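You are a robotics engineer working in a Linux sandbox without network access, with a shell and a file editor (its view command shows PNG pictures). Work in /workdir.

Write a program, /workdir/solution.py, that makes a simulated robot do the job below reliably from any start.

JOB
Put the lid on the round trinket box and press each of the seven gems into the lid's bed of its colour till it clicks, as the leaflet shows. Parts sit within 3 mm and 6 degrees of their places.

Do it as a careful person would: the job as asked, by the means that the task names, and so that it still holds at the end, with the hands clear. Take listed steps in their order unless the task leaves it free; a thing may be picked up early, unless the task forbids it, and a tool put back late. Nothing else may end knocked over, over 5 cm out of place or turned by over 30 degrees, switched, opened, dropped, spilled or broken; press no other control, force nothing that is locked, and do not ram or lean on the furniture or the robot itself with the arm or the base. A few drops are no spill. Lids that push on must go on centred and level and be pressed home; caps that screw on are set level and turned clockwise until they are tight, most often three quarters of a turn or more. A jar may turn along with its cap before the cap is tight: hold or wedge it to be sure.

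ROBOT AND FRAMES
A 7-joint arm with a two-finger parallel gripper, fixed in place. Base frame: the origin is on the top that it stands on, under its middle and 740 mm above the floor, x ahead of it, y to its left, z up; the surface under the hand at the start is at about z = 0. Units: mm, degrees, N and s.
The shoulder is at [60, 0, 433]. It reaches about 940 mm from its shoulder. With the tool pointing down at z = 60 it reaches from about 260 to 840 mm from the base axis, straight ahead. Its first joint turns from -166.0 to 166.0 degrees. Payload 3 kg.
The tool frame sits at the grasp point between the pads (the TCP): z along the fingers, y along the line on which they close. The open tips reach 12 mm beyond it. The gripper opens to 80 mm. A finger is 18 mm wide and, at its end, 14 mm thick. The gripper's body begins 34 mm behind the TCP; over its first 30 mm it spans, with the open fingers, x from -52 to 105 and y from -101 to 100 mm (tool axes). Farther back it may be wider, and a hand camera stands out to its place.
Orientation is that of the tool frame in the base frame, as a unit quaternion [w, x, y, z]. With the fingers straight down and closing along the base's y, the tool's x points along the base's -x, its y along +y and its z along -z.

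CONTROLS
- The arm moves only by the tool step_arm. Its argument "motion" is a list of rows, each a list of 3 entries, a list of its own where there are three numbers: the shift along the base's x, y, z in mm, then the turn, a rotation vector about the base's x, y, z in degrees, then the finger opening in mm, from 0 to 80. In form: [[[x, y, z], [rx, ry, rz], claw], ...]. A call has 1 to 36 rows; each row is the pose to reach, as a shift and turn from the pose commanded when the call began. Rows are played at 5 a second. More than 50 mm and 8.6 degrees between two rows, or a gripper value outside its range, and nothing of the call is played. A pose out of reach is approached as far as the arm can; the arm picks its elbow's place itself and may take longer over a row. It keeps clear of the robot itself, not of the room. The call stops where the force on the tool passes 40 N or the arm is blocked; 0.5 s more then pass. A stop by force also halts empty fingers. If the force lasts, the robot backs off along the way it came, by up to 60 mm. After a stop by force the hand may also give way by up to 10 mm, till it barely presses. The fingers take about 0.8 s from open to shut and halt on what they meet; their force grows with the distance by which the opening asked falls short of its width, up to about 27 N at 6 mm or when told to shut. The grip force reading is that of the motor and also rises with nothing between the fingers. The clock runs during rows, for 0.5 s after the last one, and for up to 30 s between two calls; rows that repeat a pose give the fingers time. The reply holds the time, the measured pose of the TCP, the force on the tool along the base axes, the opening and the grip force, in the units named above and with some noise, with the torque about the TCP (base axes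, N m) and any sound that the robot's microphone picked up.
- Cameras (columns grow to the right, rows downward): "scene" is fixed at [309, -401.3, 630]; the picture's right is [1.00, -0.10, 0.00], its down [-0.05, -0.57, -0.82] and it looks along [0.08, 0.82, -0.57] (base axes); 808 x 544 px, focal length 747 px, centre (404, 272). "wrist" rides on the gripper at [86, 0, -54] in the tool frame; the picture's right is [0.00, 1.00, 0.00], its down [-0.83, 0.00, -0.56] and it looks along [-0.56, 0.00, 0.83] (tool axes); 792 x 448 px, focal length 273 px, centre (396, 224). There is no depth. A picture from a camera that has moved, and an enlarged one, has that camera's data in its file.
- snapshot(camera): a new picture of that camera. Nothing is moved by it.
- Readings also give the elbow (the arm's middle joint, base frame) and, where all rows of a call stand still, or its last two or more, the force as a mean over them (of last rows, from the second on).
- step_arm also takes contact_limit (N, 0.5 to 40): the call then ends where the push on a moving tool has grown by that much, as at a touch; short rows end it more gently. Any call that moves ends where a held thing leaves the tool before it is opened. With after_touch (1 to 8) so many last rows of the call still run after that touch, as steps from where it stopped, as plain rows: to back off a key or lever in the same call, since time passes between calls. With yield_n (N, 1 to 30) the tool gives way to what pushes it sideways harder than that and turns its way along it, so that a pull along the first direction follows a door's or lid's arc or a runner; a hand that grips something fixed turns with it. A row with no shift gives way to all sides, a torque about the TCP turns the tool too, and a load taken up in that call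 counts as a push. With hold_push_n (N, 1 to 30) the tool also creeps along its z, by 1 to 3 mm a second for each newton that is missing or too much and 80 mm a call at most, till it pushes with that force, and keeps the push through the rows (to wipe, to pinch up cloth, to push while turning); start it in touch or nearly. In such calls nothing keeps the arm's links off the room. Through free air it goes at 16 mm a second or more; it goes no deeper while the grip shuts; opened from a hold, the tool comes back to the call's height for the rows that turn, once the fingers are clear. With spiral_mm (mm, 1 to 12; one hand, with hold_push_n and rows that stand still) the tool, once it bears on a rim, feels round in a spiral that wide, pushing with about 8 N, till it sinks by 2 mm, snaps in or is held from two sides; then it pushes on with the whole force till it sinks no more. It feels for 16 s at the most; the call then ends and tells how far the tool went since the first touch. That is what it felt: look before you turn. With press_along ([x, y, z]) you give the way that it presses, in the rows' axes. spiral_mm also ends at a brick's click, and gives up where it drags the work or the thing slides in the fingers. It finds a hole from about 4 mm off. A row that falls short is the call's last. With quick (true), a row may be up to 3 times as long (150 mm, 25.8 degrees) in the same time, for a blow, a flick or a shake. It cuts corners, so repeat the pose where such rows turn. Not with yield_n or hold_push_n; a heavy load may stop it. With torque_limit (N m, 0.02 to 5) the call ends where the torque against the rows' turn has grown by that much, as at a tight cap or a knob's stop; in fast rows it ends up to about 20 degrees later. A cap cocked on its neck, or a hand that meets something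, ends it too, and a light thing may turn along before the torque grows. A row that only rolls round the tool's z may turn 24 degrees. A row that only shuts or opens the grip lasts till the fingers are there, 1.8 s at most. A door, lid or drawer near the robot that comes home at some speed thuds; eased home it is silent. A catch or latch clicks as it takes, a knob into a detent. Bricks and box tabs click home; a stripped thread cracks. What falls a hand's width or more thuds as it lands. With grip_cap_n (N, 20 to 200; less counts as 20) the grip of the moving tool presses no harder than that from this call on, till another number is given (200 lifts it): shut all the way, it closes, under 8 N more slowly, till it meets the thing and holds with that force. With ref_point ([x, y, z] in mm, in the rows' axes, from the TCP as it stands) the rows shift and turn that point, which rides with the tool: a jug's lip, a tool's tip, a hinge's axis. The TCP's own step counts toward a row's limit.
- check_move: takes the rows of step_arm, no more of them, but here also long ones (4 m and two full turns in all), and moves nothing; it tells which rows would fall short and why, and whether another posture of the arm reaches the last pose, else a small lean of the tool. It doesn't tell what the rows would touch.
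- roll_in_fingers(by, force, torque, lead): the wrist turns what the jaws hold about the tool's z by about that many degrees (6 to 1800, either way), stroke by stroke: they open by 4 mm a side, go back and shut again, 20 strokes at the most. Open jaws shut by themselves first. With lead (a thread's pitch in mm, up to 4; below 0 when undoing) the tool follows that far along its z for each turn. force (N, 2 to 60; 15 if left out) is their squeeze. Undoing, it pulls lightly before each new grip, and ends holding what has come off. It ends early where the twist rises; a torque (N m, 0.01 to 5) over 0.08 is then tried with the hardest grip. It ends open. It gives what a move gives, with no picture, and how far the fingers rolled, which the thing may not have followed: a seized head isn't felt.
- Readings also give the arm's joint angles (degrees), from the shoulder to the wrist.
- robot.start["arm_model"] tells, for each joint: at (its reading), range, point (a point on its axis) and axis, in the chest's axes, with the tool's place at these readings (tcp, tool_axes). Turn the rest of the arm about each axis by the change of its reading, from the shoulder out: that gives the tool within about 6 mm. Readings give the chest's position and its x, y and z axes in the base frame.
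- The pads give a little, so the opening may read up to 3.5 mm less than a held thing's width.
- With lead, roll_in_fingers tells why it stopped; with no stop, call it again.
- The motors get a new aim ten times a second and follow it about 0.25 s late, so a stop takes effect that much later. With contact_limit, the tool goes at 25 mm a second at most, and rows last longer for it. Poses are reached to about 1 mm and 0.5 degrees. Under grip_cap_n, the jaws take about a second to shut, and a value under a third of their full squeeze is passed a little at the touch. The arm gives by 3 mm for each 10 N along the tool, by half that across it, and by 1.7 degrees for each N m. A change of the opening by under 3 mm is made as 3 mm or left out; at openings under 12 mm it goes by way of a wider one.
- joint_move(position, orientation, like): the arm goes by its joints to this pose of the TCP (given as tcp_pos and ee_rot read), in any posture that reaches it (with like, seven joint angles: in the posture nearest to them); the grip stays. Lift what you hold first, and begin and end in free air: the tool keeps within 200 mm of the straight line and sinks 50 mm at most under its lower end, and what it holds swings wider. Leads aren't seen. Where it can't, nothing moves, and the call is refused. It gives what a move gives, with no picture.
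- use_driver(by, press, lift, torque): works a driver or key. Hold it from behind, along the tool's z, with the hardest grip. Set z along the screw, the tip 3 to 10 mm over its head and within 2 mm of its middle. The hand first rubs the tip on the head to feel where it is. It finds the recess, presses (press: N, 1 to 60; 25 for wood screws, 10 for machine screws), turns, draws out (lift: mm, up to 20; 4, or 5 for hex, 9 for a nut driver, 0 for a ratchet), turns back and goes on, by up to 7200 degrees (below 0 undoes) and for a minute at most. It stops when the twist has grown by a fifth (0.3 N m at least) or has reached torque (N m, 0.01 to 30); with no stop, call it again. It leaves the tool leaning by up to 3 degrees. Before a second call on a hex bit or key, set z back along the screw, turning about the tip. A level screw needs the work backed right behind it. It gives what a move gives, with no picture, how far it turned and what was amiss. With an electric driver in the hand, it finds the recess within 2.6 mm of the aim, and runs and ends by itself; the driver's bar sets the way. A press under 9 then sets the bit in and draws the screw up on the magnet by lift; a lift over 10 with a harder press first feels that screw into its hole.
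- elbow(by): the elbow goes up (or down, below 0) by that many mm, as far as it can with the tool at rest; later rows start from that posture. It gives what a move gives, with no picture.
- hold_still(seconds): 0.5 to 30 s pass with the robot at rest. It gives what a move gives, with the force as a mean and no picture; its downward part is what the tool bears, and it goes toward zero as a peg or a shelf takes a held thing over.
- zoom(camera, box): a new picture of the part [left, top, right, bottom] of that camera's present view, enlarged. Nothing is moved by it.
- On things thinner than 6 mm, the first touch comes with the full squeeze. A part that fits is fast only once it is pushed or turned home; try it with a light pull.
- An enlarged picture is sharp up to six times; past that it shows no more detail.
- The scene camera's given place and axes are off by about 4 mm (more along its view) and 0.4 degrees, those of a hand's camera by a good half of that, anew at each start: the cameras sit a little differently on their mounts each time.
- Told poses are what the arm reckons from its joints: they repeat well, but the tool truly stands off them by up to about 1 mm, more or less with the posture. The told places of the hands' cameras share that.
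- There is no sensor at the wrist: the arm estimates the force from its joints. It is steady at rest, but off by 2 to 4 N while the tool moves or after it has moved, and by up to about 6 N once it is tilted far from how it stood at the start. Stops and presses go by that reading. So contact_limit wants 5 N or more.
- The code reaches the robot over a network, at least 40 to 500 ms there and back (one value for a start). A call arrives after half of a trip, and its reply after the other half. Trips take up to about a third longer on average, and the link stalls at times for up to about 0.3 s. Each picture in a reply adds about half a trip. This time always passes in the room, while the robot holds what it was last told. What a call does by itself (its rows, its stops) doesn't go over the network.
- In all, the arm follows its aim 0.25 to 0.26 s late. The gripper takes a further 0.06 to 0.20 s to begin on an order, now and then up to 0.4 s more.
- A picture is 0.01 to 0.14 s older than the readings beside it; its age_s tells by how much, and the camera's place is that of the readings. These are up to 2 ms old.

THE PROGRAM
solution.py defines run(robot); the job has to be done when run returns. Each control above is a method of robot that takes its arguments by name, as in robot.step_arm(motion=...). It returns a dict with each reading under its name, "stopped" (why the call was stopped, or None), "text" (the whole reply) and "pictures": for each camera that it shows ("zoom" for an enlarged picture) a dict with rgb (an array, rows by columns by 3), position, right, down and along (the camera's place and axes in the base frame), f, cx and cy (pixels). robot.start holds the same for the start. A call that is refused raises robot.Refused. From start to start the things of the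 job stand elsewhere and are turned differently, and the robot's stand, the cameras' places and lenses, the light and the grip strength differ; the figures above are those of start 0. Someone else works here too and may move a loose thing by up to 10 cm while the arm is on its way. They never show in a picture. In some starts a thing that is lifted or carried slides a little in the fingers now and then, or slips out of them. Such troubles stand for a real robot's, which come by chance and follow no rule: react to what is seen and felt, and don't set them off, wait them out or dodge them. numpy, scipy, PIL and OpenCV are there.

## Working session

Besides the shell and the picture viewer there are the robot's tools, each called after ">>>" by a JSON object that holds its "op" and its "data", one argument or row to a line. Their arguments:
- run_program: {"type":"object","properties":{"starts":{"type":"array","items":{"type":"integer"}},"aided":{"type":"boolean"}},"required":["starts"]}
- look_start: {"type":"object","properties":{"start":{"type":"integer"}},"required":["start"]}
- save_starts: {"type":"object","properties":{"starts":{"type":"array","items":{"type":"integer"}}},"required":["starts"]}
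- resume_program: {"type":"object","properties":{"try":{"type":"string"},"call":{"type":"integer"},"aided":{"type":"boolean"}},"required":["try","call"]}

Start 0 reads:
time_s: 0.0
tcp_pos: [632.1, 226.1, 253.6]
ee_rot: [-0.001, 0.0, 1.0, 0.0]
force: [0.0, 0.0, 0.0]
ft_torque: [0.0, 0.0, 0.0]
grip_width: 80.0
grasp_force: 0.1
joint angles: [22.2, 24.5, -0.7, 112.7, 0.5, 42.9, 21.3]
elbow: [251.0, 77.0, 686.0]
chest position: [-0.1, -0.0, 432.9]
chest axes: [[1.0, 0.0002, 0.0], [-0.0002, 1.0, 0.0], [0.0, 0.0, 1.0]]
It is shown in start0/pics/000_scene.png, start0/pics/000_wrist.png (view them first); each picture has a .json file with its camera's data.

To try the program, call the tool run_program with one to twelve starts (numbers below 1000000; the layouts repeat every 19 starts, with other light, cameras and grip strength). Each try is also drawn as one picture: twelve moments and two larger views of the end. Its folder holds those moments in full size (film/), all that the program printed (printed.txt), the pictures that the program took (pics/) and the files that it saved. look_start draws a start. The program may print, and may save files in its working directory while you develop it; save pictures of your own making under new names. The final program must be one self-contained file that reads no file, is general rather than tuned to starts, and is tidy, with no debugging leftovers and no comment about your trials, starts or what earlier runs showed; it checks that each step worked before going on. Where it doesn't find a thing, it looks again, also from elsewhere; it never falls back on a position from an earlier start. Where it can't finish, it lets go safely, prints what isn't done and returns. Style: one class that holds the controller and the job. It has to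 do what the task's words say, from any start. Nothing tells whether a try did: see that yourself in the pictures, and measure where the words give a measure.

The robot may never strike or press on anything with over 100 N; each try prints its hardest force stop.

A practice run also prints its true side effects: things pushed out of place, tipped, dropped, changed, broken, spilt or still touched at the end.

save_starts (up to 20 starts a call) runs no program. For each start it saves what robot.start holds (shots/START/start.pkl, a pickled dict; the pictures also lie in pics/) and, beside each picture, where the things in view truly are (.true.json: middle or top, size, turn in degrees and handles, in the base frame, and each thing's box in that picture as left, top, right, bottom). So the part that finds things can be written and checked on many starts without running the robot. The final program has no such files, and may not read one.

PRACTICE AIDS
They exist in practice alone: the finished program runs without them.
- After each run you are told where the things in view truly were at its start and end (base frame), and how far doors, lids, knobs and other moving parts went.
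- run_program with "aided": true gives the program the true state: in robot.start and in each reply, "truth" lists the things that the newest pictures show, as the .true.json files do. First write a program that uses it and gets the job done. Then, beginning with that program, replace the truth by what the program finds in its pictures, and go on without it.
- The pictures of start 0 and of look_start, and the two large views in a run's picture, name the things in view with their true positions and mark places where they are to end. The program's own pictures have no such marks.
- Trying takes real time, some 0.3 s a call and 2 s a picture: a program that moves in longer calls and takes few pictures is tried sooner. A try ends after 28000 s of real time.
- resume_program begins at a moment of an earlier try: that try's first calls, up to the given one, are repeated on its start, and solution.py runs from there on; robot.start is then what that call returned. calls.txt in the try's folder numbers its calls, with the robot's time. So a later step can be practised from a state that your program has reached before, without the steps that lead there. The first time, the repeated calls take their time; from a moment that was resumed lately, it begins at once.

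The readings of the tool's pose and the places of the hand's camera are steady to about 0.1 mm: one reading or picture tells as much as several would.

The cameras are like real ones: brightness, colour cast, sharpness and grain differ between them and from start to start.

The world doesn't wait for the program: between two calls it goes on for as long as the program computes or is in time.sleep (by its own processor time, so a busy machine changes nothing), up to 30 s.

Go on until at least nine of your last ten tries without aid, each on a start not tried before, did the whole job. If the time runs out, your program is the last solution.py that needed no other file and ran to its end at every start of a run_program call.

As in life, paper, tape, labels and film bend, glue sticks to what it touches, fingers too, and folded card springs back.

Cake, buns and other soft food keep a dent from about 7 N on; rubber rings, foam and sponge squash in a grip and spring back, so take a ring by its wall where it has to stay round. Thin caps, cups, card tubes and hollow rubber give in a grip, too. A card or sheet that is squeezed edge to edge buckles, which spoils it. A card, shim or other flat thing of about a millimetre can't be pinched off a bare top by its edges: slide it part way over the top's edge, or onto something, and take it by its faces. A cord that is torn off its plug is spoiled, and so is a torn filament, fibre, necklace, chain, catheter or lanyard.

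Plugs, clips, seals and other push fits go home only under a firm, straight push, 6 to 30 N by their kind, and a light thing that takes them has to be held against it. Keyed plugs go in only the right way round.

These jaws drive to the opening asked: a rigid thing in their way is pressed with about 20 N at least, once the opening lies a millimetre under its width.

```bash
cd /workdir; ls -laR . | head -50; cat start0/pics/*.json; nproc; free -g; python3 -V
```

```text
.:
total 16
drwxr-xr-x  4 agent agent 4096 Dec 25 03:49 .
drwxr-xr-x 22 root  root  4096 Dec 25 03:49 ..
drwxr-xr-x  2 agent agent 4096 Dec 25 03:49 pics
drwxr-xr-x  3 agent agent 4096 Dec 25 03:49 start0

./pics:
total 8
drwxr-xr-x 2 agent agent 4096 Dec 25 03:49 .
drwxr-xr-x 4 agent agent 4096 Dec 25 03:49 ..

./start0:
total 12
drwxr-xr-x 3 agent agent 4096 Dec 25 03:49 .
drwxr-xr-x 4 agent agent 4096 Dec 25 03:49 ..
drwxr-xr-x 2 agent agent 4096 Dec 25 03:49 pics

./start0/pics:
total 1076
drwxr-xr-x 2 agent agent   4096 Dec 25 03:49 .
drwxr-xr-x 3 agent agent   4096 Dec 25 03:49 ..
-rw-r--r-- 1 agent agent    196 Jan  1  1970 000_scene.json
-rw-r--r-- 1 agent agent 595118 Jan  1  1970 000_scene.png
-rw-r--r-- 1 agent agent    192 Jan  1  1970 000_wrist.json
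-rw-r--r-- 1 agent agent 484703 Jan  1  1970 000_wrist.png
{"position": [309.0, -401.3, 630.0], "right": [0.9954, -0.0959, 0.0], "down": [-0.0547, -0.5676, -0.8215], "along": [0.0788, 0.8177, -0.5702], "f": 747.3, "cx": 404.0, "cy": 272.0, "age_s": 0.113}{"position": [546.0, 226.1, 307.1], "right": [0.0005, 1.0, -0.0004], "down": [0.828, -0.0001, 0.5607], "along": [0.5607, -0.0007, -0.828], "f": 273.3, "cx": 396.0, "cy": 224.0, "age_s": 0.026}2
               total        used        free      shared  buff/cache   available
Mem:               3           0           3           0           0           3
Swap:              0           0           0
Python 3.13.15
```

View /workdir/start0/pics/000_scene.png

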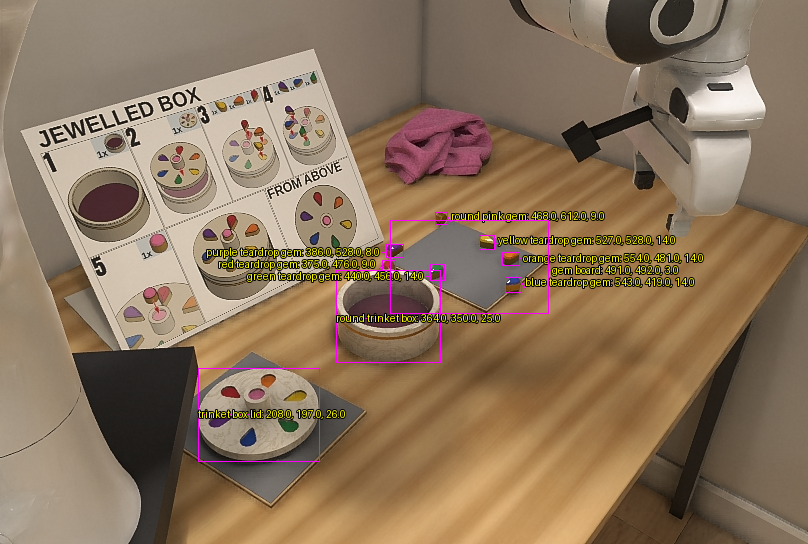

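View /workdir/start0/pics/000_wrist.png

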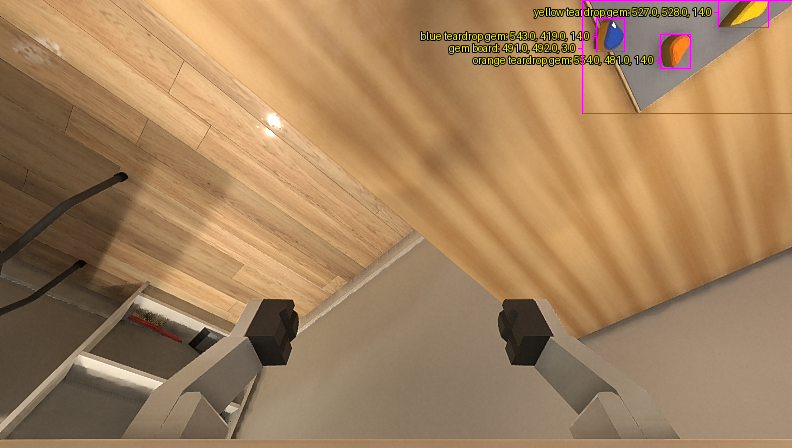

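>>> {"op": "save_starts", "data": {
  "starts": [0,1,2,3,4,5,6,7,8,9,10,11,12,13,14,15,16,17,18]
}}

```text
shots/0: start.pkl, pics/000_scene.true.json, pics/000_wrist.true.json
shots/1: start.pkl, pics/000_scene.true.json, pics/000_wrist.true.json
shots/2: start.pkl, pics/000_scene.true.json, pics/000_wrist.true.json
shots/3: start.pkl, pics/000_scene.true.json, pics/000_wrist.true.json
shots/4: start.pkl, pics/000_scene.true.json, pics/000_wrist.true.json
shots/5: start.pkl, pics/000_scene.true.json, pics/000_wrist.true.json
shots/6: start.pkl, pics/000_scene.true.json, pics/000_wrist.true.json
shots/7: start.pkl, pics/000_scene.true.json, pics/000_wrist.true.json
start 8: the simulator could not run this start; take another
shots/9: start.pkl, pics/000_scene.true.json, pics/000_wrist.true.json
shots/10: start.pkl, pics/000_scene.true.json, pics/000_wrist.true.json
shots/11: start.pkl, pics/000_scene.true.json, pics/000_wrist.true.json
shots/12: start.pkl, pics/000_scene.true.json, pics/000_wrist.true.json
shots/13: start.pkl, pics/000_scene.true.json, pics/000_wrist.true.json
shots/14: start.pkl, pics/000_scene.true.json, pics/000_wrist.true.json
shots/15: start.pkl, pics/000_scene.true.json, pics/000_wrist.true.json
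shots/16: start.pkl, pics/000_scene.true.json, pics/000_wrist.true.json
shots/17: start.pkl, pics/000_scene.true.json, pics/000_wrist.true.json
shots/18: start.pkl, pics/000_scene.true.json, pics/000_wrist.true.json
```

```bash
cd /workdir; ls shots/0 shots/0/pics; cat shots/0/pics/000_scene.true.json; echo; cat shots/0/pics/000_wrist.true.json; python3 -c "
import pickle
d=pickle.load(open('shots/0/start.pkl','rb'))
for k,v in d.items():
    if k!='pictures': print(k,repr(v))
for k,v in d['pictures'].items():
    print(k,{a:(b if a!='rgb' else b.shape) for a,b in v.items()})
"; python3 -c "import cv2,scipy,numpy,PIL;print(cv2.__version__,scipy.__version__,numpy.__version__,PIL.__version__)"; pip list 2>/dev/null
```

```text
shots/0:
pics
start.pkl

shots/0/pics:
000_scene.json
000_scene.png
000_scene.true.json
000_wrist.json
000_wrist.png
000_wrist.true.json
{"time_s": 0.0, "things": [{"name": "round trinket box", "centre": [364.0, 350.0, 25.0], "size": [132.0, 132.0, 50.0], "yaw": 45.0, "tilt": 0, "foot_top_z": [0.0, 50.0], "box": [336, 270, 440, 362]}, {"name": "trinket box lid", "centre": [208.0, 197.0, 26.0], "size": [132.0, 130.0, 39.0], "yaw": 50.0, "tilt": 0, "foot_top_z": [6.0, 45.0], "box": [198, 368, 319, 461]}, {"name": "red teardrop gem", "centre": [375.0, 476.0, 9.0], "size": [17.0, 27.0, 16.0], "yaw": 2.0, "tilt": 19, "foot_top_z": [-2.0, 21.0], "box": [382, 260, 395, 270]}, {"name": "orange teardrop gem", "centre": [554.0, 481.0, 14.0], "size": [24.0, 18.0, 16.0], "yaw": 164.0, "tilt": 0, "foot_top_z": [6.0, 22.0], "box": [502, 252, 519, 265]}, {"name": "yellow teardrop gem", "centre": [527.0, 528.0, 14.0], "size": [24.0, 18.0, 16.0], "yaw": 165.0, "tilt": 0, "foot_top_z": [6.0, 22.0], "box": [479, 235, 494, 249]}, {"name": "green teardrop gem", "centre":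 [440.0, 456.0, 14.0], "size": [17.0, 27.0, 16.0], "yaw": 138.0, "tilt": 0, "foot_top_z": [6.0, 22.0], "box": [430, 264, 444, 280]}, {"name": "blue teardrop gem", "centre": [543.0, 419.0, 14.0], "size": [24.0, 18.0, 16.0], "yaw": -180.0, "tilt": 0, "foot_top_z": [6.0, 22.0], "box": [505, 277, 521, 292]}, {"name": "purple teardrop gem", "centre": [386.0, 528.0, 8.0], "size": [24.0, 18.0, 16.0], "yaw": 45.0, "tilt": 0, "foot_top_z": [0.0, 16.0], "box": [386, 244, 403, 257]}, {"name": "round pink gem", "centre": [468.0, 612.0, 9.0], "size": [17.0, 17.0, 16.0], "yaw": 42.0, "tilt": 90, "foot_top_z": [-3.0, 21.0], "box": [435, 212, 447, 224]}, {"name": "gem board", "centre": [491.0, 492.0, 3.0], "size": [160.0, 180.0, 6.0], "yaw": 45.0, "tilt": 0, "foot_top_z": [0.0, 6.0], "box": [390, 220, 548, 313]}]}
{"time_s": 0.0, "things": [{"name": "round trinket box", "centre": [364.0, 350.0, 25.0], "size": [132.0, 132.0, 50.0], "yaw": 45.0, "tilt": 0, "foot_top_z": [0.0, 50.0]}, {"name": "trinket box lid", "centre": [208.0, 197.0, 26.0], "size": [132.0, 130.0, 39.0], "yaw": 50.0, "tilt": 0, "foot_top_z": [6.0, 45.0]}, {"name": "red teardrop gem", "centre": [375.0, 476.0, 9.0], "size": [17.0, 27.0, 16.0], "yaw": 2.0, "tilt": 19, "foot_top_z": [-2.0, 21.0]}, {"name": "orange teardrop gem", "centre": [554.0, 481.0, 14.0], "size": [24.0, 18.0, 16.0], "yaw": 164.0, "tilt": 0, "foot_top_z": [6.0, 22.0], "box": [660, 34, 690, 68]}, {"name": "yellow teardrop gem", "centre": [527.0, 528.0, 14.0], "size": [24.0, 18.0, 16.0], "yaw": 165.0, "tilt": 0, "foot_top_z": [6.0, 22.0], "box": [718, 0, 768, 27]}, {"name": "green teardrop gem", "centre": [440.0, 456.0, 14.0], "size": [17.0, 27.0, 16.0], "yaw": 138.0, "tilt": 0, "foot_top_z": [6.0, 22.0]}, {"name": "blue teardrop gem", "centre": [543.0, 419.0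, 14.0], "size": [24.0, 18.0, 16.0], "yaw": -180.0, "tilt": 0, "foot_top_z": [6.0, 22.0], "box": [596, 18, 624, 51]}, {"name": "purple teardrop gem", "centre": [386.0, 528.0, 8.0], "size": [24.0, 18.0, 16.0], "yaw": 45.0, "tilt": 0, "foot_top_z": [0.0, 16.0]}, {"name": "round pink gem", "centre": [468.0, 612.0, 9.0], "size": [17.0, 17.0, 16.0], "yaw": 42.0, "tilt": 90, "foot_top_z": [-3.0, 21.0]}, {"name": "gem board", "centre": [491.0, 492.0, 3.0], "size": [160.0, 180.0, 6.0], "yaw": 45.0, "tilt": 0, "foot_top_z": [0.0, 6.0], "box": [582, 0, 792, 113]}]}stopped None
text 'time_s: 0.0\ntcp_pos: [632.1, 226.1, 253.6]\nee_rot: [-0.001, 0.0, 1.0, 0.0]\nforce: [0.0, 0.0, 0.0]\nft_torque: [0.0, 0.0, 0.0]\ngrip_width: 80.0\ngrasp_force: 0.1\njoint angles: [22.2, 24.5, -0.7, 112.7, 0.5, 42.9, 21.3]\nelbow: [251.0, 77.0, 686.0]\nchest position: [-0.1, -0.0, 432.9]\nchest axes: [[1.0, 0.0002, 0.0], [-0.0002, 1.0, 0.0], [0.0, 0.0, 1.0]]'
time_s 0.0
tcp_pos [632.1, 226.1, 253.6]
ee_rot [-0.001, 0.0, 1.0, 0.0]
force [0.0, 0.0, 0.0]
ft_torque [0.0, 0.0, 0.0]
grip_width 80.0
grasp_force 0.1
joint angles [22.2, 24.5, -0.7, 112.7, 0.5, 42.9, 21.3]
elbow [251.0, 77.0, 686.0]
chest position [-0.1, -0.0, 432.9]
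chest axes [[1.0, 0.0002, 0.0], [-0.0002, 1.0, 0.0], [0.0, 0.0, 1.0]]
arm_model {'at': [22.24, 24.47, -0.72, 112.73, 0.46, 42.88, 21.28], 'range': [[-164.0, 164.0], [-99.0, 99.0], [-164.0, 164.0], [6.0, 174.0], [-164.0, 164.0], [-33.0, 179.0], [-209.0, 119.0]], 'point': [[60.0, 0.0, 0.0], [60.0, 0.0, 0.0], [181.2, 49.5, 287.7], [251.0, 77.0, 253.5], [550.4, 194.2, 27.8], [550.4, 194.2, 27.8], [632.3, 226.0, -79.3]], 'axis': [[0.0, 0.0, 1.0], [-0.3785, 0.9256, 0.0], [0.3834, 0.1568, 0.9102], [-0.3679, 0.9299, -0.0052], [0.6333, 0.2464, -0.7337], [-0.3624, 0.932, 0.0002], [-0.0013, -0.0003, -1.0]], 'slides': [False, False, False, False, False, False, False], 'tcp': [632.1, 226.0, -179.3], 'tool_axes': [[-1.0, 0.0006, 0.0013], [0.0006, 1.0, -0.0003], [-0.0013, -0.0003, -1.0]]}
scene {'position': array([ 309. , -401.3,  630. ]), 'right': array([ 0.9954, -0.0959,  0.    ]), 'down': array([-0.0547, -0.5676, -0.8215]), 'along': array([ 0.0788,  0.8177, -0.5702]), 'f': 747.3, 'cx': 404.0, 'cy': 272.0, 'age_s': 0.113, 'rgb': (544, 808, 3)}
wrist {'position': array([546. , 226.1, 307.1]), 'right': array([ 5.e-04,  1.e+00, -4.e-04]), 'down': array([ 8.280e-01, -1.000e-04,  5.607e-01]), 'along': array([ 5.607e-01, -7.000e-04, -8.280e-01]), 'f': 273.3, 'cx': 396.0, 'cy': 224.0, 'age_s': 0.026, 'rgb': (448, 792, 3)}
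4.12.0 1.16.1 2.3.5 12.3.0
```

```bash
cd /workdir; cat > /tmp/list.py <<'E'
import json,pickle,glob,os,sys
for s in sorted(int(x) for x in os.listdir('shots')):
    f=f'shots/{s}/pics/000_scene.true.json'
    if not os.path.exists(f): continue
    d=pickle.load(open(f'shots/{s}/start.pkl','rb'))
    print('---',s,d['tcp_pos'],d['ee_rot'],d['chest position'],d['pictures']['scene']['position'],d['pictures']['scene']['f'],d['pictures']['wrist']['f'],d['pictures']['scene']['rgb'].shape,d['pictures']['wrist']['rgb'].shape)
    for t in json.load(open(f))['things']:
        print('  %-22s'%t['name'],t['centre'],t['size'],t['yaw'],t['tilt'],t['foot_top_z'], 'box' in t)
E
python3 /tmp/list.py | cut -c1-170
```

```text
--- 0 [632.1, 226.1, 253.6] [-0.001, 0.0, 1.0, 0.0] [-0.1, -0.0, 432.9] [ 309.  -401.3  630. ] 747.3 273.3 (544, 808, 3) (448, 792, 3)
  round trinket box      [364.0, 350.0, 25.0] [132.0, 132.0, 50.0] 45.0 0 [0.0, 50.0] True
  trinket box lid        [208.0, 197.0, 26.0] [132.0, 130.0, 39.0] 50.0 0 [6.0, 45.0] True
  red teardrop gem       [375.0, 476.0, 9.0] [17.0, 27.0, 16.0] 2.0 19 [-2.0, 21.0] True
  orange teardrop gem    [554.0, 481.0, 14.0] [24.0, 18.0, 16.0] 164.0 0 [6.0, 22.0] True
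  yellow teardrop gem    [527.0, 528.0, 14.0] [24.0, 18.0, 16.0] 165.0 0 [6.0, 22.0] True
  green teardrop gem     [440.0, 456.0, 14.0] [17.0, 27.0, 16.0] 138.0 0 [6.0, 22.0] True
  blue teardrop gem      [543.0, 419.0, 14.0] [24.0, 18.0, 16.0] -180.0 0 [6.0, 22.0] True
  purple teardrop gem    [386.0, 528.0, 8.0] [24.0, 18.0, 16.0] 45.0 0 [0.0, 16.0] True
  round pink gem         [468.0, 612.0, 9.0] [17.0, 17.0, 16.0] 42.0 90 [-3.0, 21.0] True
  gem board              [491.0, 492.0, 3.0] [160.0, 180.0, 6.0] 45.0 0 [0.0, 6.0] True
--- 1 [314.5, -418.3, 331.6] [0.0, -0.001, 1.0, 0.0] [-0.0, 0.0, 433.1] [-176.    19.4  791.6] 739.1 273.3 (544, 808, 3) (448, 792, 3)
  round trinket box      [190.0, -455.0, 25.0] [132.0, 132.0, 50.0] -90.0 0 [0.0, 50.0] True
  trinket box lid        [208.0, -245.0, 26.0] [132.0, 130.0, 39.0] -72.0 0 [6.0, 45.0] True
  red teardrop gem       [136.0, -716.0, 14.0] [17.0, 27.0, 16.0] -109.0 0 [6.0, 22.0] True
  orange teardrop gem    [201.0, -594.0, 14.0] [24.0, 18.0, 16.0] -30.0 0 [6.0, 22.0] True
  yellow teardrop gem    [239.0, -687.0, 14.0] [24.0, 18.0, 16.0] 158.0 0 [6.0, 22.0] True
  green teardrop gem     [200.0, -642.0, 14.0] [17.0, 27.0, 16.0] -42.0 0 [6.0, 22.0] True
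  blue teardrop gem      [310.0, -589.0, 8.0] [24.0, 18.0, 16.0] -50.0 90 [-2.0, 18.0] True
  purple teardrop gem    [136.0, -605.0, 14.0] [24.0, 18.0, 16.0] 10.0 0 [6.0, 22.0] True
  round pink gem         [255.0, -741.0, 9.0] [17.0, 17.0, 16.0] 170.0 90 [-2.0, 19.0] True
  jewelled box leaflet   [436.0, -442.0, 133.0] [420.0, 193.0, 265.0] -91.0 0 [0.0, 265.0] True
  lid board              [208.0, -245.0, 3.0] [160.0, 180.0, 6.0] -72.0 0 [0.0, 6.0] True
  gem board              [200.0, -645.0, 3.0] [160.0, 180.0, 6.0] -90.0 0 [0.0, 6.0] True
--- 2 [493.0, -265.7, 264.1] [0.0, 0.0, 1.0, 0.0] [-0.1, -0.2, 433.0] [-163.6 -892.4  749.1] 674.7 273.3 (544, 808, 3) (448, 792, 3)
  round trinket box      [190.0, -405.0, 25.0] [132.0, 132.0, 50.0] -90.0 0 [0.0, 50.0] True
  trinket box lid        [192.0, -208.0, 26.0] [132.0, 130.0, 39.0] -96.0 0 [6.0, 45.0] True
  red teardrop gem       [255.0, -595.0, 14.0] [17.0, 27.0, 16.0] -90.0 0 [6.0, 22.0] True
  orange teardrop gem    [201.0, -544.0, 14.0] [24.0, 18.0, 16.0] -30.0 0 [6.0, 22.0] True
  yellow teardrop gem    [184.0, -648.0, 14.0] [24.0, 18.0, 16.0] 105.0 0 [6.0, 22.0] True
  green teardrop gem     [116.0, -551.0, 14.0] [17.0, 27.0, 16.0] -156.0 0 [6.0, 22.0] True
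  blue teardrop gem      [284.0, -508.0, 11.0] [24.0, 18.0, 16.0] -163.0 44 [-1.0, 23.0] True
  purple teardrop gem    [243.0, -662.0, 14.0] [24.0, 18.0, 16.0] -17.0 0 [6.0, 22.0] True
  round pink gem         [118.0, -634.0, 14.0] [17.0, 17.0, 16.0] 41.0 0 [6.0, 22.0] True
  jewelled box leaflet   [482.0, -394.0, 133.0] [420.0, 193.0, 265.0] -85.0 0 [0.0, 265.0] True
  lid board              [192.0, -208.0, 3.0] [160.0, 180.0, 6.0] -96.0 0 [0.0, 6.0] True
--- 3 [-102.4, -376.1, 305.2] [0.0, 0.0, 1.0, 0.0] [0.0, 0.1, 432.9] [-308.2 -952.8  622.7] 741.2 273.3 (544, 808, 3) (448, 792, 3)
  round trinket box      [190.0, -455.0, 25.0] [132.0, 132.0, 50.0] -90.0 0 [0.0, 50.0] True
  trinket box lid        [194.0, -230.0, 26.0] [132.0, 130.0, 39.0] -96.0 0 [6.0, 45.0] True
  red teardrop gem       [282.0, -674.0, 14.0] [17.0, 27.0, 16.0] 96.0 0 [6.0, 22.0] True
  orange teardrop gem    [215.0, -582.0, 14.0] [24.0, 18.0, 16.0] -72.0 0 [6.0, 22.0] True
  yellow teardrop gem    [162.0, -597.0, 14.0] [24.0, 18.0, 16.0] -165.0 0 [6.0, 22.0] True
  green teardrop gem     [260.0, -617.0, 14.0] [17.0, 27.0, 16.0] -44.0 0 [6.0, 22.0] True
  blue teardrop gem      [125.0, -597.0, 14.0] [24.0, 18.0, 16.0] 83.0 0 [6.0, 22.0] True
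  purple teardrop gem    [135.0, -712.0, 14.0] [24.0, 18.0, 16.0] 44.0 0 [6.0, 22.0] True
  round pink gem         [120.0, -671.0, 14.0] [17.0, 17.0, 16.0] 170.0 0 [6.0, 22.0] True
  lid board              [194.0, -230.0, 3.0] [160.0, 180.0, 6.0] -96.0 0 [0.0, 6.0] True
--- 4 [49.9, -528.7, 320.1] [0.0, -0.001, 1.0, 0.0] [0.1, 0.1, 433.0] [-382.1    9.6  573.6] 714.0 273.3 (544, 808, 3) (448, 792, 3)
  round trinket box      [178.0, -487.0, 25.0] [132.0, 132.0, 50.0] -96.0 0 [0.0, 50.0] True
  trinket box lid        [144.0, -290.0, 26.0] [132.0, 130.0, 39.0] -77.0 0 [6.0, 45.0] True
  red teardrop gem       [248.0, -632.0, 8.0] [17.0, 27.0, 16.0] -157.0 0 [0.0, 16.0] True
  orange teardrop gem    [99.0, -782.0, 11.0] [24.0, 18.0, 16.0] -111.0 23 [-1.0, 24.0] True
  yellow teardrop gem    [105.0, -719.0, 14.0] [24.0, 18.0, 16.0] 88.0 0 [6.0, 22.0] True
  green teardrop gem     [206.0, -645.0, 14.0] [17.0, 27.0, 16.0] 90.0 0 [6.0, 22.0] True
  blue teardrop gem      [165.0, -760.0, 14.0] [24.0, 18.0, 16.0] -116.0 0 [6.0, 22.0] True
  purple teardrop gem    [148.0, -601.0, 8.0] [24.0, 18.0, 16.0] -155.0 90 [-2.0, 18.0] True
  round pink gem         [94.0, -649.0, 14.0] [17.0, 17.0, 16.0] 110.0 0 [6.0, 22.0] True
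  gem board              [150.0, -695.0, 3.0] [160.0, 180.0, 6.0] -90.0 0 [0.0, 6.0] True
  lid board              [144.0, -290.0, 3.0] [160.0, 180.0, 6.0] -77.0 0 [0.0, 6.0] True
  jewelled box leaflet   [432.0, -524.0, 133.0] [420.0, 193.0, 265.0] -79.0 0 [0.0, 265.0] True
--- 5 [-50.5, -447.1, 353.8] [0.0, -0.001, 1.0, 0.001] [-0.1, -0.1, 433.1] [-244.1 -820.6  743.9] 710.3 273.3 (544, 808, 3) (448, 792, 3)
  round trinket box      [240.0, -405.0, 25.0] [132.0, 132.0, 50.0] -90.0 0 [0.0, 50.0] True
  trinket box lid        [250.0, -151.0, 26.0] [132.0, 130.0, 39.0] -101.0 0 [6.0, 45.0] True
  red teardrop gem       [300.0, -558.0, 14.0] [17.0, 27.0, 16.0] -81.0 0 [6.0, 22.0] True
  orange teardrop gem    [322.0, -646.0, 14.0] [24.0, 18.0, 16.0] 63.0 0 [6.0, 22.0] True
  yellow teardrop gem    [244.0, -685.0, 9.0] [24.0, 18.0, 16.0] 19.0 46 [-7.0, 25.0] True
  green teardrop gem     [206.0, -644.0, 14.0] [17.0, 27.0, 16.0] 111.0 0 [6.0, 22.0] True
  blue teardrop gem      [164.0, -655.0, 14.0] [24.0, 18.0, 16.0] -163.0 0 [6.0, 22.0] True
  purple teardrop gem    [339.0, -596.0, 14.0] [24.0, 18.0, 16.0] -16.0 0 [6.0, 22.0] True
  round pink gem         [185.0, -574.0, 14.0] [17.0, 17.0, 16.0] -147.0 0 [6.0, 22.0] True
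--- 6 [484.8, -14.9, 315.1] [0.0, 0.0, 1.0, 0.0] [0.2, -0.1, 433.1] [1015.5 -286.4  767.8] 747.3 273.3 (544, 808, 3) (448, 792, 3)
  round trinket box      [505.0, 90.0, 25.0] [132.0, 132.0, 50.0] 0.0 0 [0.0, 50.0] True
  trinket box lid        [303.0, 105.0, 26.0] [132.0, 130.0, 39.0] -9.0 0 [6.0, 45.0] True
  red teardrop gem       [741.0, 9.0, 14.0] [17.0, 27.0, 16.0] 51.0 0 [6.0, 22.0] True
  orange teardrop gem    [644.0, 100.0, 14.0] [24.0, 18.0, 16.0] 60.0 0 [6.0, 22.0] True
  yellow teardrop gem    [767.0, 96.0, 14.0] [24.0, 18.0, 16.0] -75.0 0 [6.0, 22.0] True
  green teardrop gem     [656.0, 196.0, 12.0] [17.0, 27.0, 16.0] 158.0 23 [-1.0, 25.0] True
  blue teardrop gem      [760.0, 143.0, 14.0] [24.0, 18.0, 16.0] -50.0 0 [6.0, 22.0] True
  purple teardrop gem    [753.0, 211.0, 6.0] [24.0, 18.0, 16.0] -11.0 90 [-9.0, 21.0] True
  round pink gem         [606.0, 166.0, 10.0] [17.0, 17.0, 16.0] -112.0 29 [-2.0, 23.0] True
  lid board              [303.0, 105.0, 3.0] [160.0, 180.0, 6.0] -9.0 0 [0.0, 6.0] True
  gem board              [695.0, 100.0, 3.0] [160.0, 180.0, 6.0] 0.0 0 [0.0, 6.0] True
  jewelled box leaflet   [461.0, 347.0, 133.0] [420.0, 193.0, 265.0] -2.0 0 [0.0, 265.0] True
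--- 7 [-21.1, -385.2, 345.5] [0.001, 0.0, 1.0, 0.001] [-0.1, -0.1, 433.1] [-454.2 -991.9  581.3] 740.1 273.3 (544, 808, 3) (448, 792, 3)
  round trinket box      [90.0, -505.0, 25.0] [132.0, 132.0, 50.0] -90.0 0 [0.0, 50.0] True
  trinket box lid        [87.0, -295.0, 26.0] [132.0, 130.0, 39.0] -93.0 0 [6.0, 45.0] True
  red teardrop gem       [196.0, -683.0, 12.0] [17.0, 27.0, 16.0] -103.0 24 [-1.0, 25.0] True
  orange teardrop gem    [61.0, -656.0, 14.0] [24.0, 18.0, 16.0] -133.0 0 [6.0, 22.0] True
  yellow teardrop gem    [112.0, -774.0, 14.0] [24.0, 18.0, 16.0] -6.0 0 [6.0, 22.0] True
  green teardrop gem     [42.0, -733.0, 14.0] [17.0, 27.0, 16.0] 131.0 0 [6.0, 22.0] True
  blue teardrop gem      [155.0, -644.0, 14.0] [24.0, 18.0, 16.0] -79.0 0 [6.0, 22.0] True
  purple teardrop gem    [185.0, -765.0, 14.0] [24.0, 18.0, 16.0] -44.0 0 [6.0, 22.0] True
  round pink gem         [1.0, -744.0, 8.0] [17.0, 17.0, 16.0] 63.0 0 [0.0, 16.0] True
  lid board              [87.0, -295.0, 3.0] [160.0, 180.0, 6.0] -93.0 0 [0.0, 6.0] True
--- 9 [-24.6, -415.9, 298.8] [0.0, -0.001, 1.0, 0.0] [0.0, -0.0, 433.1] [-133.7 -898.5  817. ] 684.0 273.3 (544, 808, 3) (448, 792, 3)
  round trinket box      [90.0, -405.0, 25.0] [132.0, 132.0, 50.0] -90.0 0 [0.0, 50.0] True
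  trinket box lid        [97.0, -215.0, 26.0] [132.0, 130.0, 39.0] -92.0 0 [6.0, 45.0] True
  red teardrop gem       [-1.0, -600.0, 11.0] [17.0, 27.0, 16.0] -92.0 17 [0.0, 22.0] True
  orange teardrop gem    [164.0, -670.0, 14.0] [24.0, 18.0, 16.0] 139.0 0 [6.0, 22.0] True
  yellow teardrop gem    [150.0, -589.0, 14.0] [24.0, 18.0, 16.0] -45.0 0 [6.0, 22.0] True
  green teardrop gem     [142.0, -531.0, 14.0] [17.0, 27.0, 16.0] 8.0 0 [6.0, 22.0] True
  blue teardrop gem      [3.0, -563.0, 11.0] [24.0, 18.0, 16.0] 19.0 23 [-1.0, 24.0] True
  purple teardrop gem    [23.0, -699.0, 6.0] [24.0, 18.0, 16.0] -133.0 90 [-9.0, 21.0] True
  round pink gem         [78.0, -603.0, 14.0] [17.0, 17.0, 16.0] 37.0 0 [6.0, 22.0] True
  gem board              [100.0, -595.0, 3.0] [160.0, 180.0, 6.0] -90.0 0 [0.0, 6.0] True
  lid board              [97.0, -215.0, 3.0] [160.0, 180.0, 6.0] -92.0 0 [0.0, 6.0] True
  jewelled box leaflet   [359.0, -396.0, 133.0] [420.0, 193.0, 265.0] -89.0 0 [0.0, 265.0] True
--- 10 [422.3, -360.7, 261.6] [0.001, -0.002, 1.0, -0.001] [-0.0, 0.1, 432.9] [-284.8 -919.9 1132.9] 747.3 273.3 (544, 808, 3) (448, 792, 3)
  round trinket box      [219.0, -381.0, 25.0] [132.0, 132.0, 50.0] -92.0 0 [0.0, 50.0] True
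  trinket box lid        [208.0, -200.0, 26.0] [132.0, 130.0, 39.0] -89.0 0 [6.0, 45.0] True
  red teardrop gem       [148.0, -673.0, 14.0] [17.0, 27.0, 16.0] -25.0 0 [6.0, 22.0] True
  orange teardrop gem    [91.0, -625.0, 9.0] [24.0, 18.0, 16.0] -97.0 127 [-5.0, 22.0] True
  yellow teardrop gem    [151.0, -552.0, 14.0] [24.0, 18.0, 16.0] 120.0 0 [6.0, 22.0] True
  green teardrop gem     [282.0, -519.0, 14.0] [17.0, 27.0, 16.0] 70.0 0 [6.0, 22.0] True
  blue teardrop gem      [150.0, -596.0, 14.0] [24.0, 18.0, 16.0] 15.0 0 [6.0, 22.0] True
  purple teardrop gem    [228.0, -638.0, 14.0] [24.0, 18.0, 16.0] -71.0 0 [6.0, 22.0] True
  round pink gem         [101.0, -554.0, 10.0] [17.0, 17.0, 16.0] 89.0 27 [0.0, 21.0] True
  jewelled box leaflet   [442.0, -370.0, 133.0] [420.0, 193.0, 265.0] -93.0 0 [0.0, 265.0] True
  lid board              [208.0, -200.0, 3.0] [160.0, 180.0, 6.0] -89.0 0 [0.0, 6.0] True
  gem board              [200.0, -595.0, 3.0] [160.0, 180.0, 6.0] -90.0 0 [0.0, 6.0] True
--- 11 [314.7, 394.7, 335.7] [0.0, 0.0, 1.0, 0.0] [0.0, 0.1, 433.1] [808.4 457.6 846.7] 747.3 273.3 (544, 808, 3) (448, 792, 3)
  round trinket box      [293.0, 421.0, 25.0] [132.0, 132.0, 50.0] 45.0 0 [0.0, 50.0] True
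  trinket box lid        [142.0, 284.0, 26.0] [132.0, 130.0, 39.0] 34.0 0 [6.0, 45.0] True
  red teardrop gem       [482.0, 623.0, 12.0] [17.0, 27.0, 16.0] -52.0 23 [-1.0, 24.0] True
  orange teardrop gem    [413.0, 695.0, 8.0] [24.0, 18.0, 16.0] 25.0 0 [0.0, 16.0] True
  yellow teardrop gem    [408.0, 510.0, 14.0] [24.0, 18.0, 16.0] -142.0 0 [6.0, 22.0] True
  green teardrop gem     [415.0, 572.0, 14.0] [17.0, 27.0, 16.0] 39.0 0 [6.0, 22.0] True
  blue teardrop gem      [291.0, 568.0, 8.0] [24.0, 18.0, 16.0] 60.0 0 [0.0, 16.0] True
  purple teardrop gem    [545.0, 539.0, 8.0] [24.0, 18.0, 16.0] 23.0 90 [-2.0, 18.0] True
  round pink gem         [438.0, 492.0, 14.0] [17.0, 17.0, 16.0] -15.0 0 [6.0, 22.0] True
  gem board              [421.0, 562.0, 3.0] [160.0, 180.0, 6.0] 45.0 0 [0.0, 6.0] True
  lid board              [142.0, 284.0, 3.0] [160.0, 180.0, 6.0] 34.0 0 [0.0, 6.0] True
  jewelled box leaflet   [89.0, 601.0, 133.0] [420.0, 193.0, 265.0] 51.0 0 [0.0, 265.0] True
--- 12 [424.0, -214.2, 258.7] [0.0, 0.0, 1.0, 0.0] [-0.0, 0.0, 433.0] [ 928.1 -459.9  565.7] 747.3 273.3 (544, 808, 3) (448, 792, 3)
  round trinket box      [448.0, 182.0, 25.0] [132.0, 132.0, 50.0] 3.0 0 [0.0, 50.0] True
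  trinket box lid        [223.0, 141.0, 26.0] [132.0, 130.0, 39.0] 18.0 0 [6.0, 45.0] True
  red teardrop gem       [691.0, 61.0, 14.0] [17.0, 27.0, 16.0] -20.0 0 [6.0, 22.0] True
  orange teardrop gem    [603.0, 103.0, 14.0] [24.0, 18.0, 16.0] -177.0 0 [6.0, 22.0] True
  yellow teardrop gem    [632.0, 236.0, 14.0] [24.0, 18.0, 16.0] -14.0 0 [6.0, 22.0] True
  green teardrop gem     [644.0, 188.0, 14.0] [17.0, 27.0, 16.0] -12.0 0 [6.0, 22.0] True
  blue teardrop gem      [622.0, 51.0, 8.0] [24.0, 18.0, 16.0] 114.0 0 [0.0, 16.0] True
  purple teardrop gem    [586.0, 166.0, 14.0] [24.0, 18.0, 16.0] -158.0 0 [6.0, 22.0] True
  round pink gem         [733.0, 110.0, 11.0] [17.0, 17.0, 16.0] 85.0 32 [-1.0, 22.0] True
--- 13 [71.6, -383.8, 352.6] [0.0, -0.001, 1.0, 0.0] [0.1, 0.0, 433.1] [-181.6 -680.4  823.5] 648.0 273.3 (544, 808, 3) (448, 792, 3)
  round trinket box      [190.0, -355.0, 25.0] [132.0, 132.0, 50.0] -90.0 0 [0.0, 50.0] True
  trinket box lid        [205.0, -156.0, 26.0] [132.0, 130.0, 39.0] -96.0 0 [6.0, 45.0] True
  red teardrop gem       [141.0, -585.0, 14.0] [17.0, 27.0, 16.0] 58.0 0 [6.0, 22.0] True
  orange teardrop gem    [96.0, -506.0, 8.0] [24.0, 18.0, 16.0] -118.0 90 [-2.0, 18.0] True
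  yellow teardrop gem    [262.0, -585.0, 14.0] [24.0, 18.0, 16.0] 24.0 0 [6.0, 22.0] True
  green teardrop gem     [143.0, -635.0, 11.0] [17.0, 27.0, 16.0] 162.0 19 [-1.0, 23.0] True
  blue teardrop gem      [169.0, -512.0, 14.0] [24.0, 18.0, 16.0] 126.0 0 [6.0, 22.0] True
  purple teardrop gem    [284.0, -481.0, 14.0] [24.0, 18.0, 16.0] -147.0 0 [6.0, 22.0] True
  round pink gem         [237.0, -502.0, 14.0] [17.0, 17.0, 16.0] -84.0 0 [6.0, 22.0] True
  gem board              [200.0, -545.0, 3.0] [160.0, 180.0, 6.0] -90.0 0 [0.0, 6.0] True
  lid board              [205.0, -156.0, 3.0] [160.0, 180.0, 6.0] -96.0 0 [0.0, 6.0] True
--- 14 [234.1, -427.2, 292.3] [0.0, -0.001, 1.0, 0.0] [0.2, -0.1, 433.2] [-275.1 -937.1  781.6] 746.8 273.3 (544, 808, 3) (448, 792, 3)
  round trinket box      [130.0, -442.0, 25.0] [132.0, 132.0, 50.0] -79.0 0 [0.0, 50.0] True
  trinket box lid        [102.0, -235.0, 26.0] [132.0, 130.0, 39.0] -103.0 0 [6.0, 45.0] True
  red teardrop gem       [29.0, -698.0, 14.0] [17.0, 27.0, 16.0] -44.0 0 [6.0, 22.0] True
  orange teardrop gem    [111.0, -718.0, 14.0] [24.0, 18.0, 16.0] -173.0 0 [6.0, 22.0] True
  yellow teardrop gem    [48.0, -599.0, 14.0] [24.0, 18.0, 16.0] 165.0 0 [6.0, 22.0] True
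  green teardrop gem     [24.0, -640.0, 14.0] [17.0, 27.0, 16.0] 47.0 0 [6.0, 22.0] True
  blue teardrop gem      [168.0, -556.0, 11.0] [24.0, 18.0, 16.0] -168.0 23 [-1.0, 22.0] True
  purple teardrop gem    [190.0, -723.0, 14.0] [24.0, 18.0, 16.0] -94.0 0 [6.0, 22.0] True
  round pink gem         [68.0, -716.0, 14.0] [17.0, 17.0, 16.0] 179.0 0 [6.0, 22.0] True
  jewelled box leaflet   [355.0, -406.0, 133.0] [420.0, 193.0, 265.0] -95.0 0 [0.0, 265.0] True
  lid board              [102.0, -235.0, 3.0] [160.0, 180.0, 6.0] -103.0 0 [0.0, 6.0] True
  gem board              [100.0, -645.0, 3.0] [160.0, 180.0, 6.0] -90.0 0 [0.0, 6.0] True
--- 15 [38.5, -509.5, 287.7] [0.0, 0.0, 1.0, 0.0] [-0.1, 0.2, 433.0] [ -364.4 -1022.    712.3] 747.3 273.3 (544, 808, 3) (448, 792, 3)
  round trinket box      [90.0, -505.0, 25.0] [132.0, 132.0, 50.0] -90.0 0 [0.0, 50.0] True
  trinket box lid        [103.0, -285.0, 26.0] [132.0, 130.0, 39.0] -109.0 0 [6.0, 45.0] True
  red teardrop gem       [41.0, -665.0, 14.0] [17.0, 27.0, 16.0] -32.0 0 [6.0, 22.0] True
  orange teardrop gem    [57.0, -743.0, 14.0] [24.0, 18.0, 16.0] 106.0 0 [6.0, 22.0] True
  yellow teardrop gem    [105.0, -713.0, 14.0] [24.0, 18.0, 16.0] -102.0 0 [6.0, 22.0] True
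  green teardrop gem     [197.0, -673.0, 12.0] [17.0, 27.0, 16.0] -92.0 22 [-1.0, 24.0] True
  blue teardrop gem      [187.0, -781.0, 11.0] [24.0, 18.0, 16.0] 18.0 36 [-2.0, 25.0] True
  purple teardrop gem    [186.0, -730.0, 14.0] [24.0, 18.0, 16.0] 55.0 0 [6.0, 22.0] True
  round pink gem         [86.0, -670.0, 14.0] [17.0, 17.0, 16.0] 5.0 0 [6.0, 22.0] True
  gem board              [100.0, -695.0, 3.0] [160.0, 180.0, 6.0] -90.0 0 [0.0, 6.0] True
  jewelled box leaflet   [340.0, -523.0, 133.0] [420.0, 193.0, 265.0] -87.0 0 [0.0, 265.0] True
  lid board              [103.0, -285.0, 3.0] [160.0, 180.0, 6.0] -109.0 0 [0.0, 6.0] True
--- 16 [31.8, -375.1, 345.7] [0.0, 0.0, 1.0, 0.0] [0.0, -0.0, 432.8] [-230.5 -784.6  880.2] 576.4 273.3 (544, 808, 3) (448, 792, 3)
  round trinket box      [190.0, -405.0, 25.0] [132.0, 132.0, 50.0] -90.0 0 [0.0, 50.0] True
  trinket box lid        [200.0, -174.0, 26.0] [132.0, 130.0, 39.0] -101.0 0 [6.0, 45.0] True
  red teardrop gem       [63.0, -686.0, 8.0] [17.0, 27.0, 16.0] 143.0 0 [0.0, 16.0] True
  orange teardrop gem    [226.0, -595.0, 14.0] [24.0, 18.0, 16.0] 156.0 0 [6.0, 22.0] True
  yellow teardrop gem    [169.0, -605.0, 14.0] [24.0, 18.0, 16.0] -7.0 0 [6.0, 22.0] True
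  green teardrop gem     [296.0, -542.0, 12.0] [17.0, 27.0, 16.0] 53.0 26 [-2.0, 26.0] True
  blue teardrop gem      [146.0, -641.0, 14.0] [24.0, 18.0, 16.0] 92.0 0 [6.0, 22.0] True
  purple teardrop gem    [252.0, -674.0, 14.0] [24.0, 18.0, 16.0] -58.0 0 [6.0, 22.0] True
  round pink gem         [299.0, -610.0, 10.0] [17.0, 17.0, 16.0] -17.0 26 [-1.0, 22.0] True
  lid board              [200.0, -174.0, 3.0] [160.0, 180.0, 6.0] -101.0 0 [0.0, 6.0] True
  gem board              [200.0, -595.0, 3.0] [160.0, 180.0, 6.0] -90.0 0 [0.0, 6.0] True
--- 17 [105.2, -493.0, 350.8] [0.0, 0.0, 1.0, 0.0] [0.0, -0.0, 433.0] [-461.  -946.7  627.7] 747.3 273.3 (544, 808, 3) (448, 792, 3)
  round trinket box      [126.0, -437.0, 25.0] [132.0, 132.0, 50.0] -80.0 0 [0.0, 50.0] True
  trinket box lid        [106.0, -226.0, 26.0] [132.0, 130.0, 39.0] -80.0 0 [6.0, 45.0] True
  red teardrop gem       [3.0, -623.0, 8.0] [17.0, 27.0, 16.0] 164.0 0 [0.0, 16.0] True
  orange teardrop gem    [205.0, -575.0, 8.0] [24.0, 18.0, 16.0] 109.0 90 [-2.0, 18.0] True
  yellow teardrop gem    [49.0, -601.0, 14.0] [24.0, 18.0, 16.0] 27.0 0 [6.0, 22.0] True
  green teardrop gem     [169.0, -645.0, 14.0] [17.0, 27.0, 16.0] -60.0 0 [6.0, 22.0] True
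  blue teardrop gem      [144.0, -718.0, 14.0] [24.0, 18.0, 16.0] 162.0 0 [6.0, 22.0] True
  purple teardrop gem    [59.0, -694.0, 14.0] [24.0, 18.0, 16.0] 152.0 0 [6.0, 22.0] True
  round pink gem         [104.0, -649.0, 14.0] [17.0, 17.0, 16.0] 167.0 0 [6.0, 22.0] True
  jewelled box leaflet   [347.0, -442.0, 133.0] [420.0, 193.0, 265.0] -93.0 0 [0.0, 265.0] True
  gem board              [100.0, -645.0, 3.0] [160.0, 180.0, 6.0] -90.0 0 [0.0, 6.0] True
  lid board              [106.0, -226.0, 3.0] [160.0, 180.0, 6.0] -80.0 0 [0.0, 6.0] True
--- 18 [494.0, 263.1, 274.9] [0.0, -0.001, 1.0, 0.0] [-0.1, 0.0, 432.8] [825.7 359.5 761.6] 747.3 273.3 (544, 808, 3) (448, 792, 3)
  round trinket box      [223.0, 491.0, 25.0] [132.0, 132.0, 50.0] 45.0 0 [0.0, 50.0] True
  trinket box lid        [46.0, 336.0, 26.0] [132.0, 130.0, 39.0] 47.0 0 [6.0, 45.0] True
  red teardrop gem       [234.0, 611.0, 7.0] [17.0, 27.0, 16.0] -18.0 90 [-7.0, 20.0] True
  orange teardrop gem    [332.0, 583.0, 14.0] [24.0, 18.0, 16.0] 128.0 0 [6.0, 22.0] True
  yellow teardrop gem    [419.0, 660.0, 14.0] [24.0, 18.0, 16.0] -148.0 0 [6.0, 22.0] True
  green teardrop gem     [422.0, 601.0, 14.0] [17.0, 27.0, 16.0] -141.0 0 [6.0, 22.0] True
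  blue teardrop gem      [290.0, 612.0, 14.0] [24.0, 18.0, 16.0] 179.0 0 [6.0, 22.0] True
  purple teardrop gem    [277.0, 716.0, 8.0] [24.0, 18.0, 16.0] -150.0 90 [-2.0, 18.0] True
  round pink gem         [383.0, 679.0, 14.0] [17.0, 17.0, 16.0] 131.0 0 [6.0, 22.0] True
```

```bash
cd /workdir; mkdir -p view; cat > /tmp/mont.py <<'E'
import cv2,numpy as np,os,pickle
ss=[s for s in range(19) if os.path.exists(f'shots/{s}/start.pkl')]
for k in range(0,len(ss),6):
    ims=[]
    for s in ss[k:k+6]:
        im=pickle.load(open(f'shots/{s}/start.pkl','rb'))['pictures']['scene']['rgb'][:,:,::-1].copy()
        im=cv2.resize(im,(808,544))
        cv2.putText(im,str(s),(10,30),0,1,(0,0,255),2); ims.append(im)
    while len(ims)<6: ims.append(ims[0]*0)
    cv2.imwrite(f'view/m{k//6}.png',np.vstack([np.hstack(ims[i:i+2]) for i in (0,2,4)]))
E
python3 /tmp/mont.py
```

```text
(no output)
```

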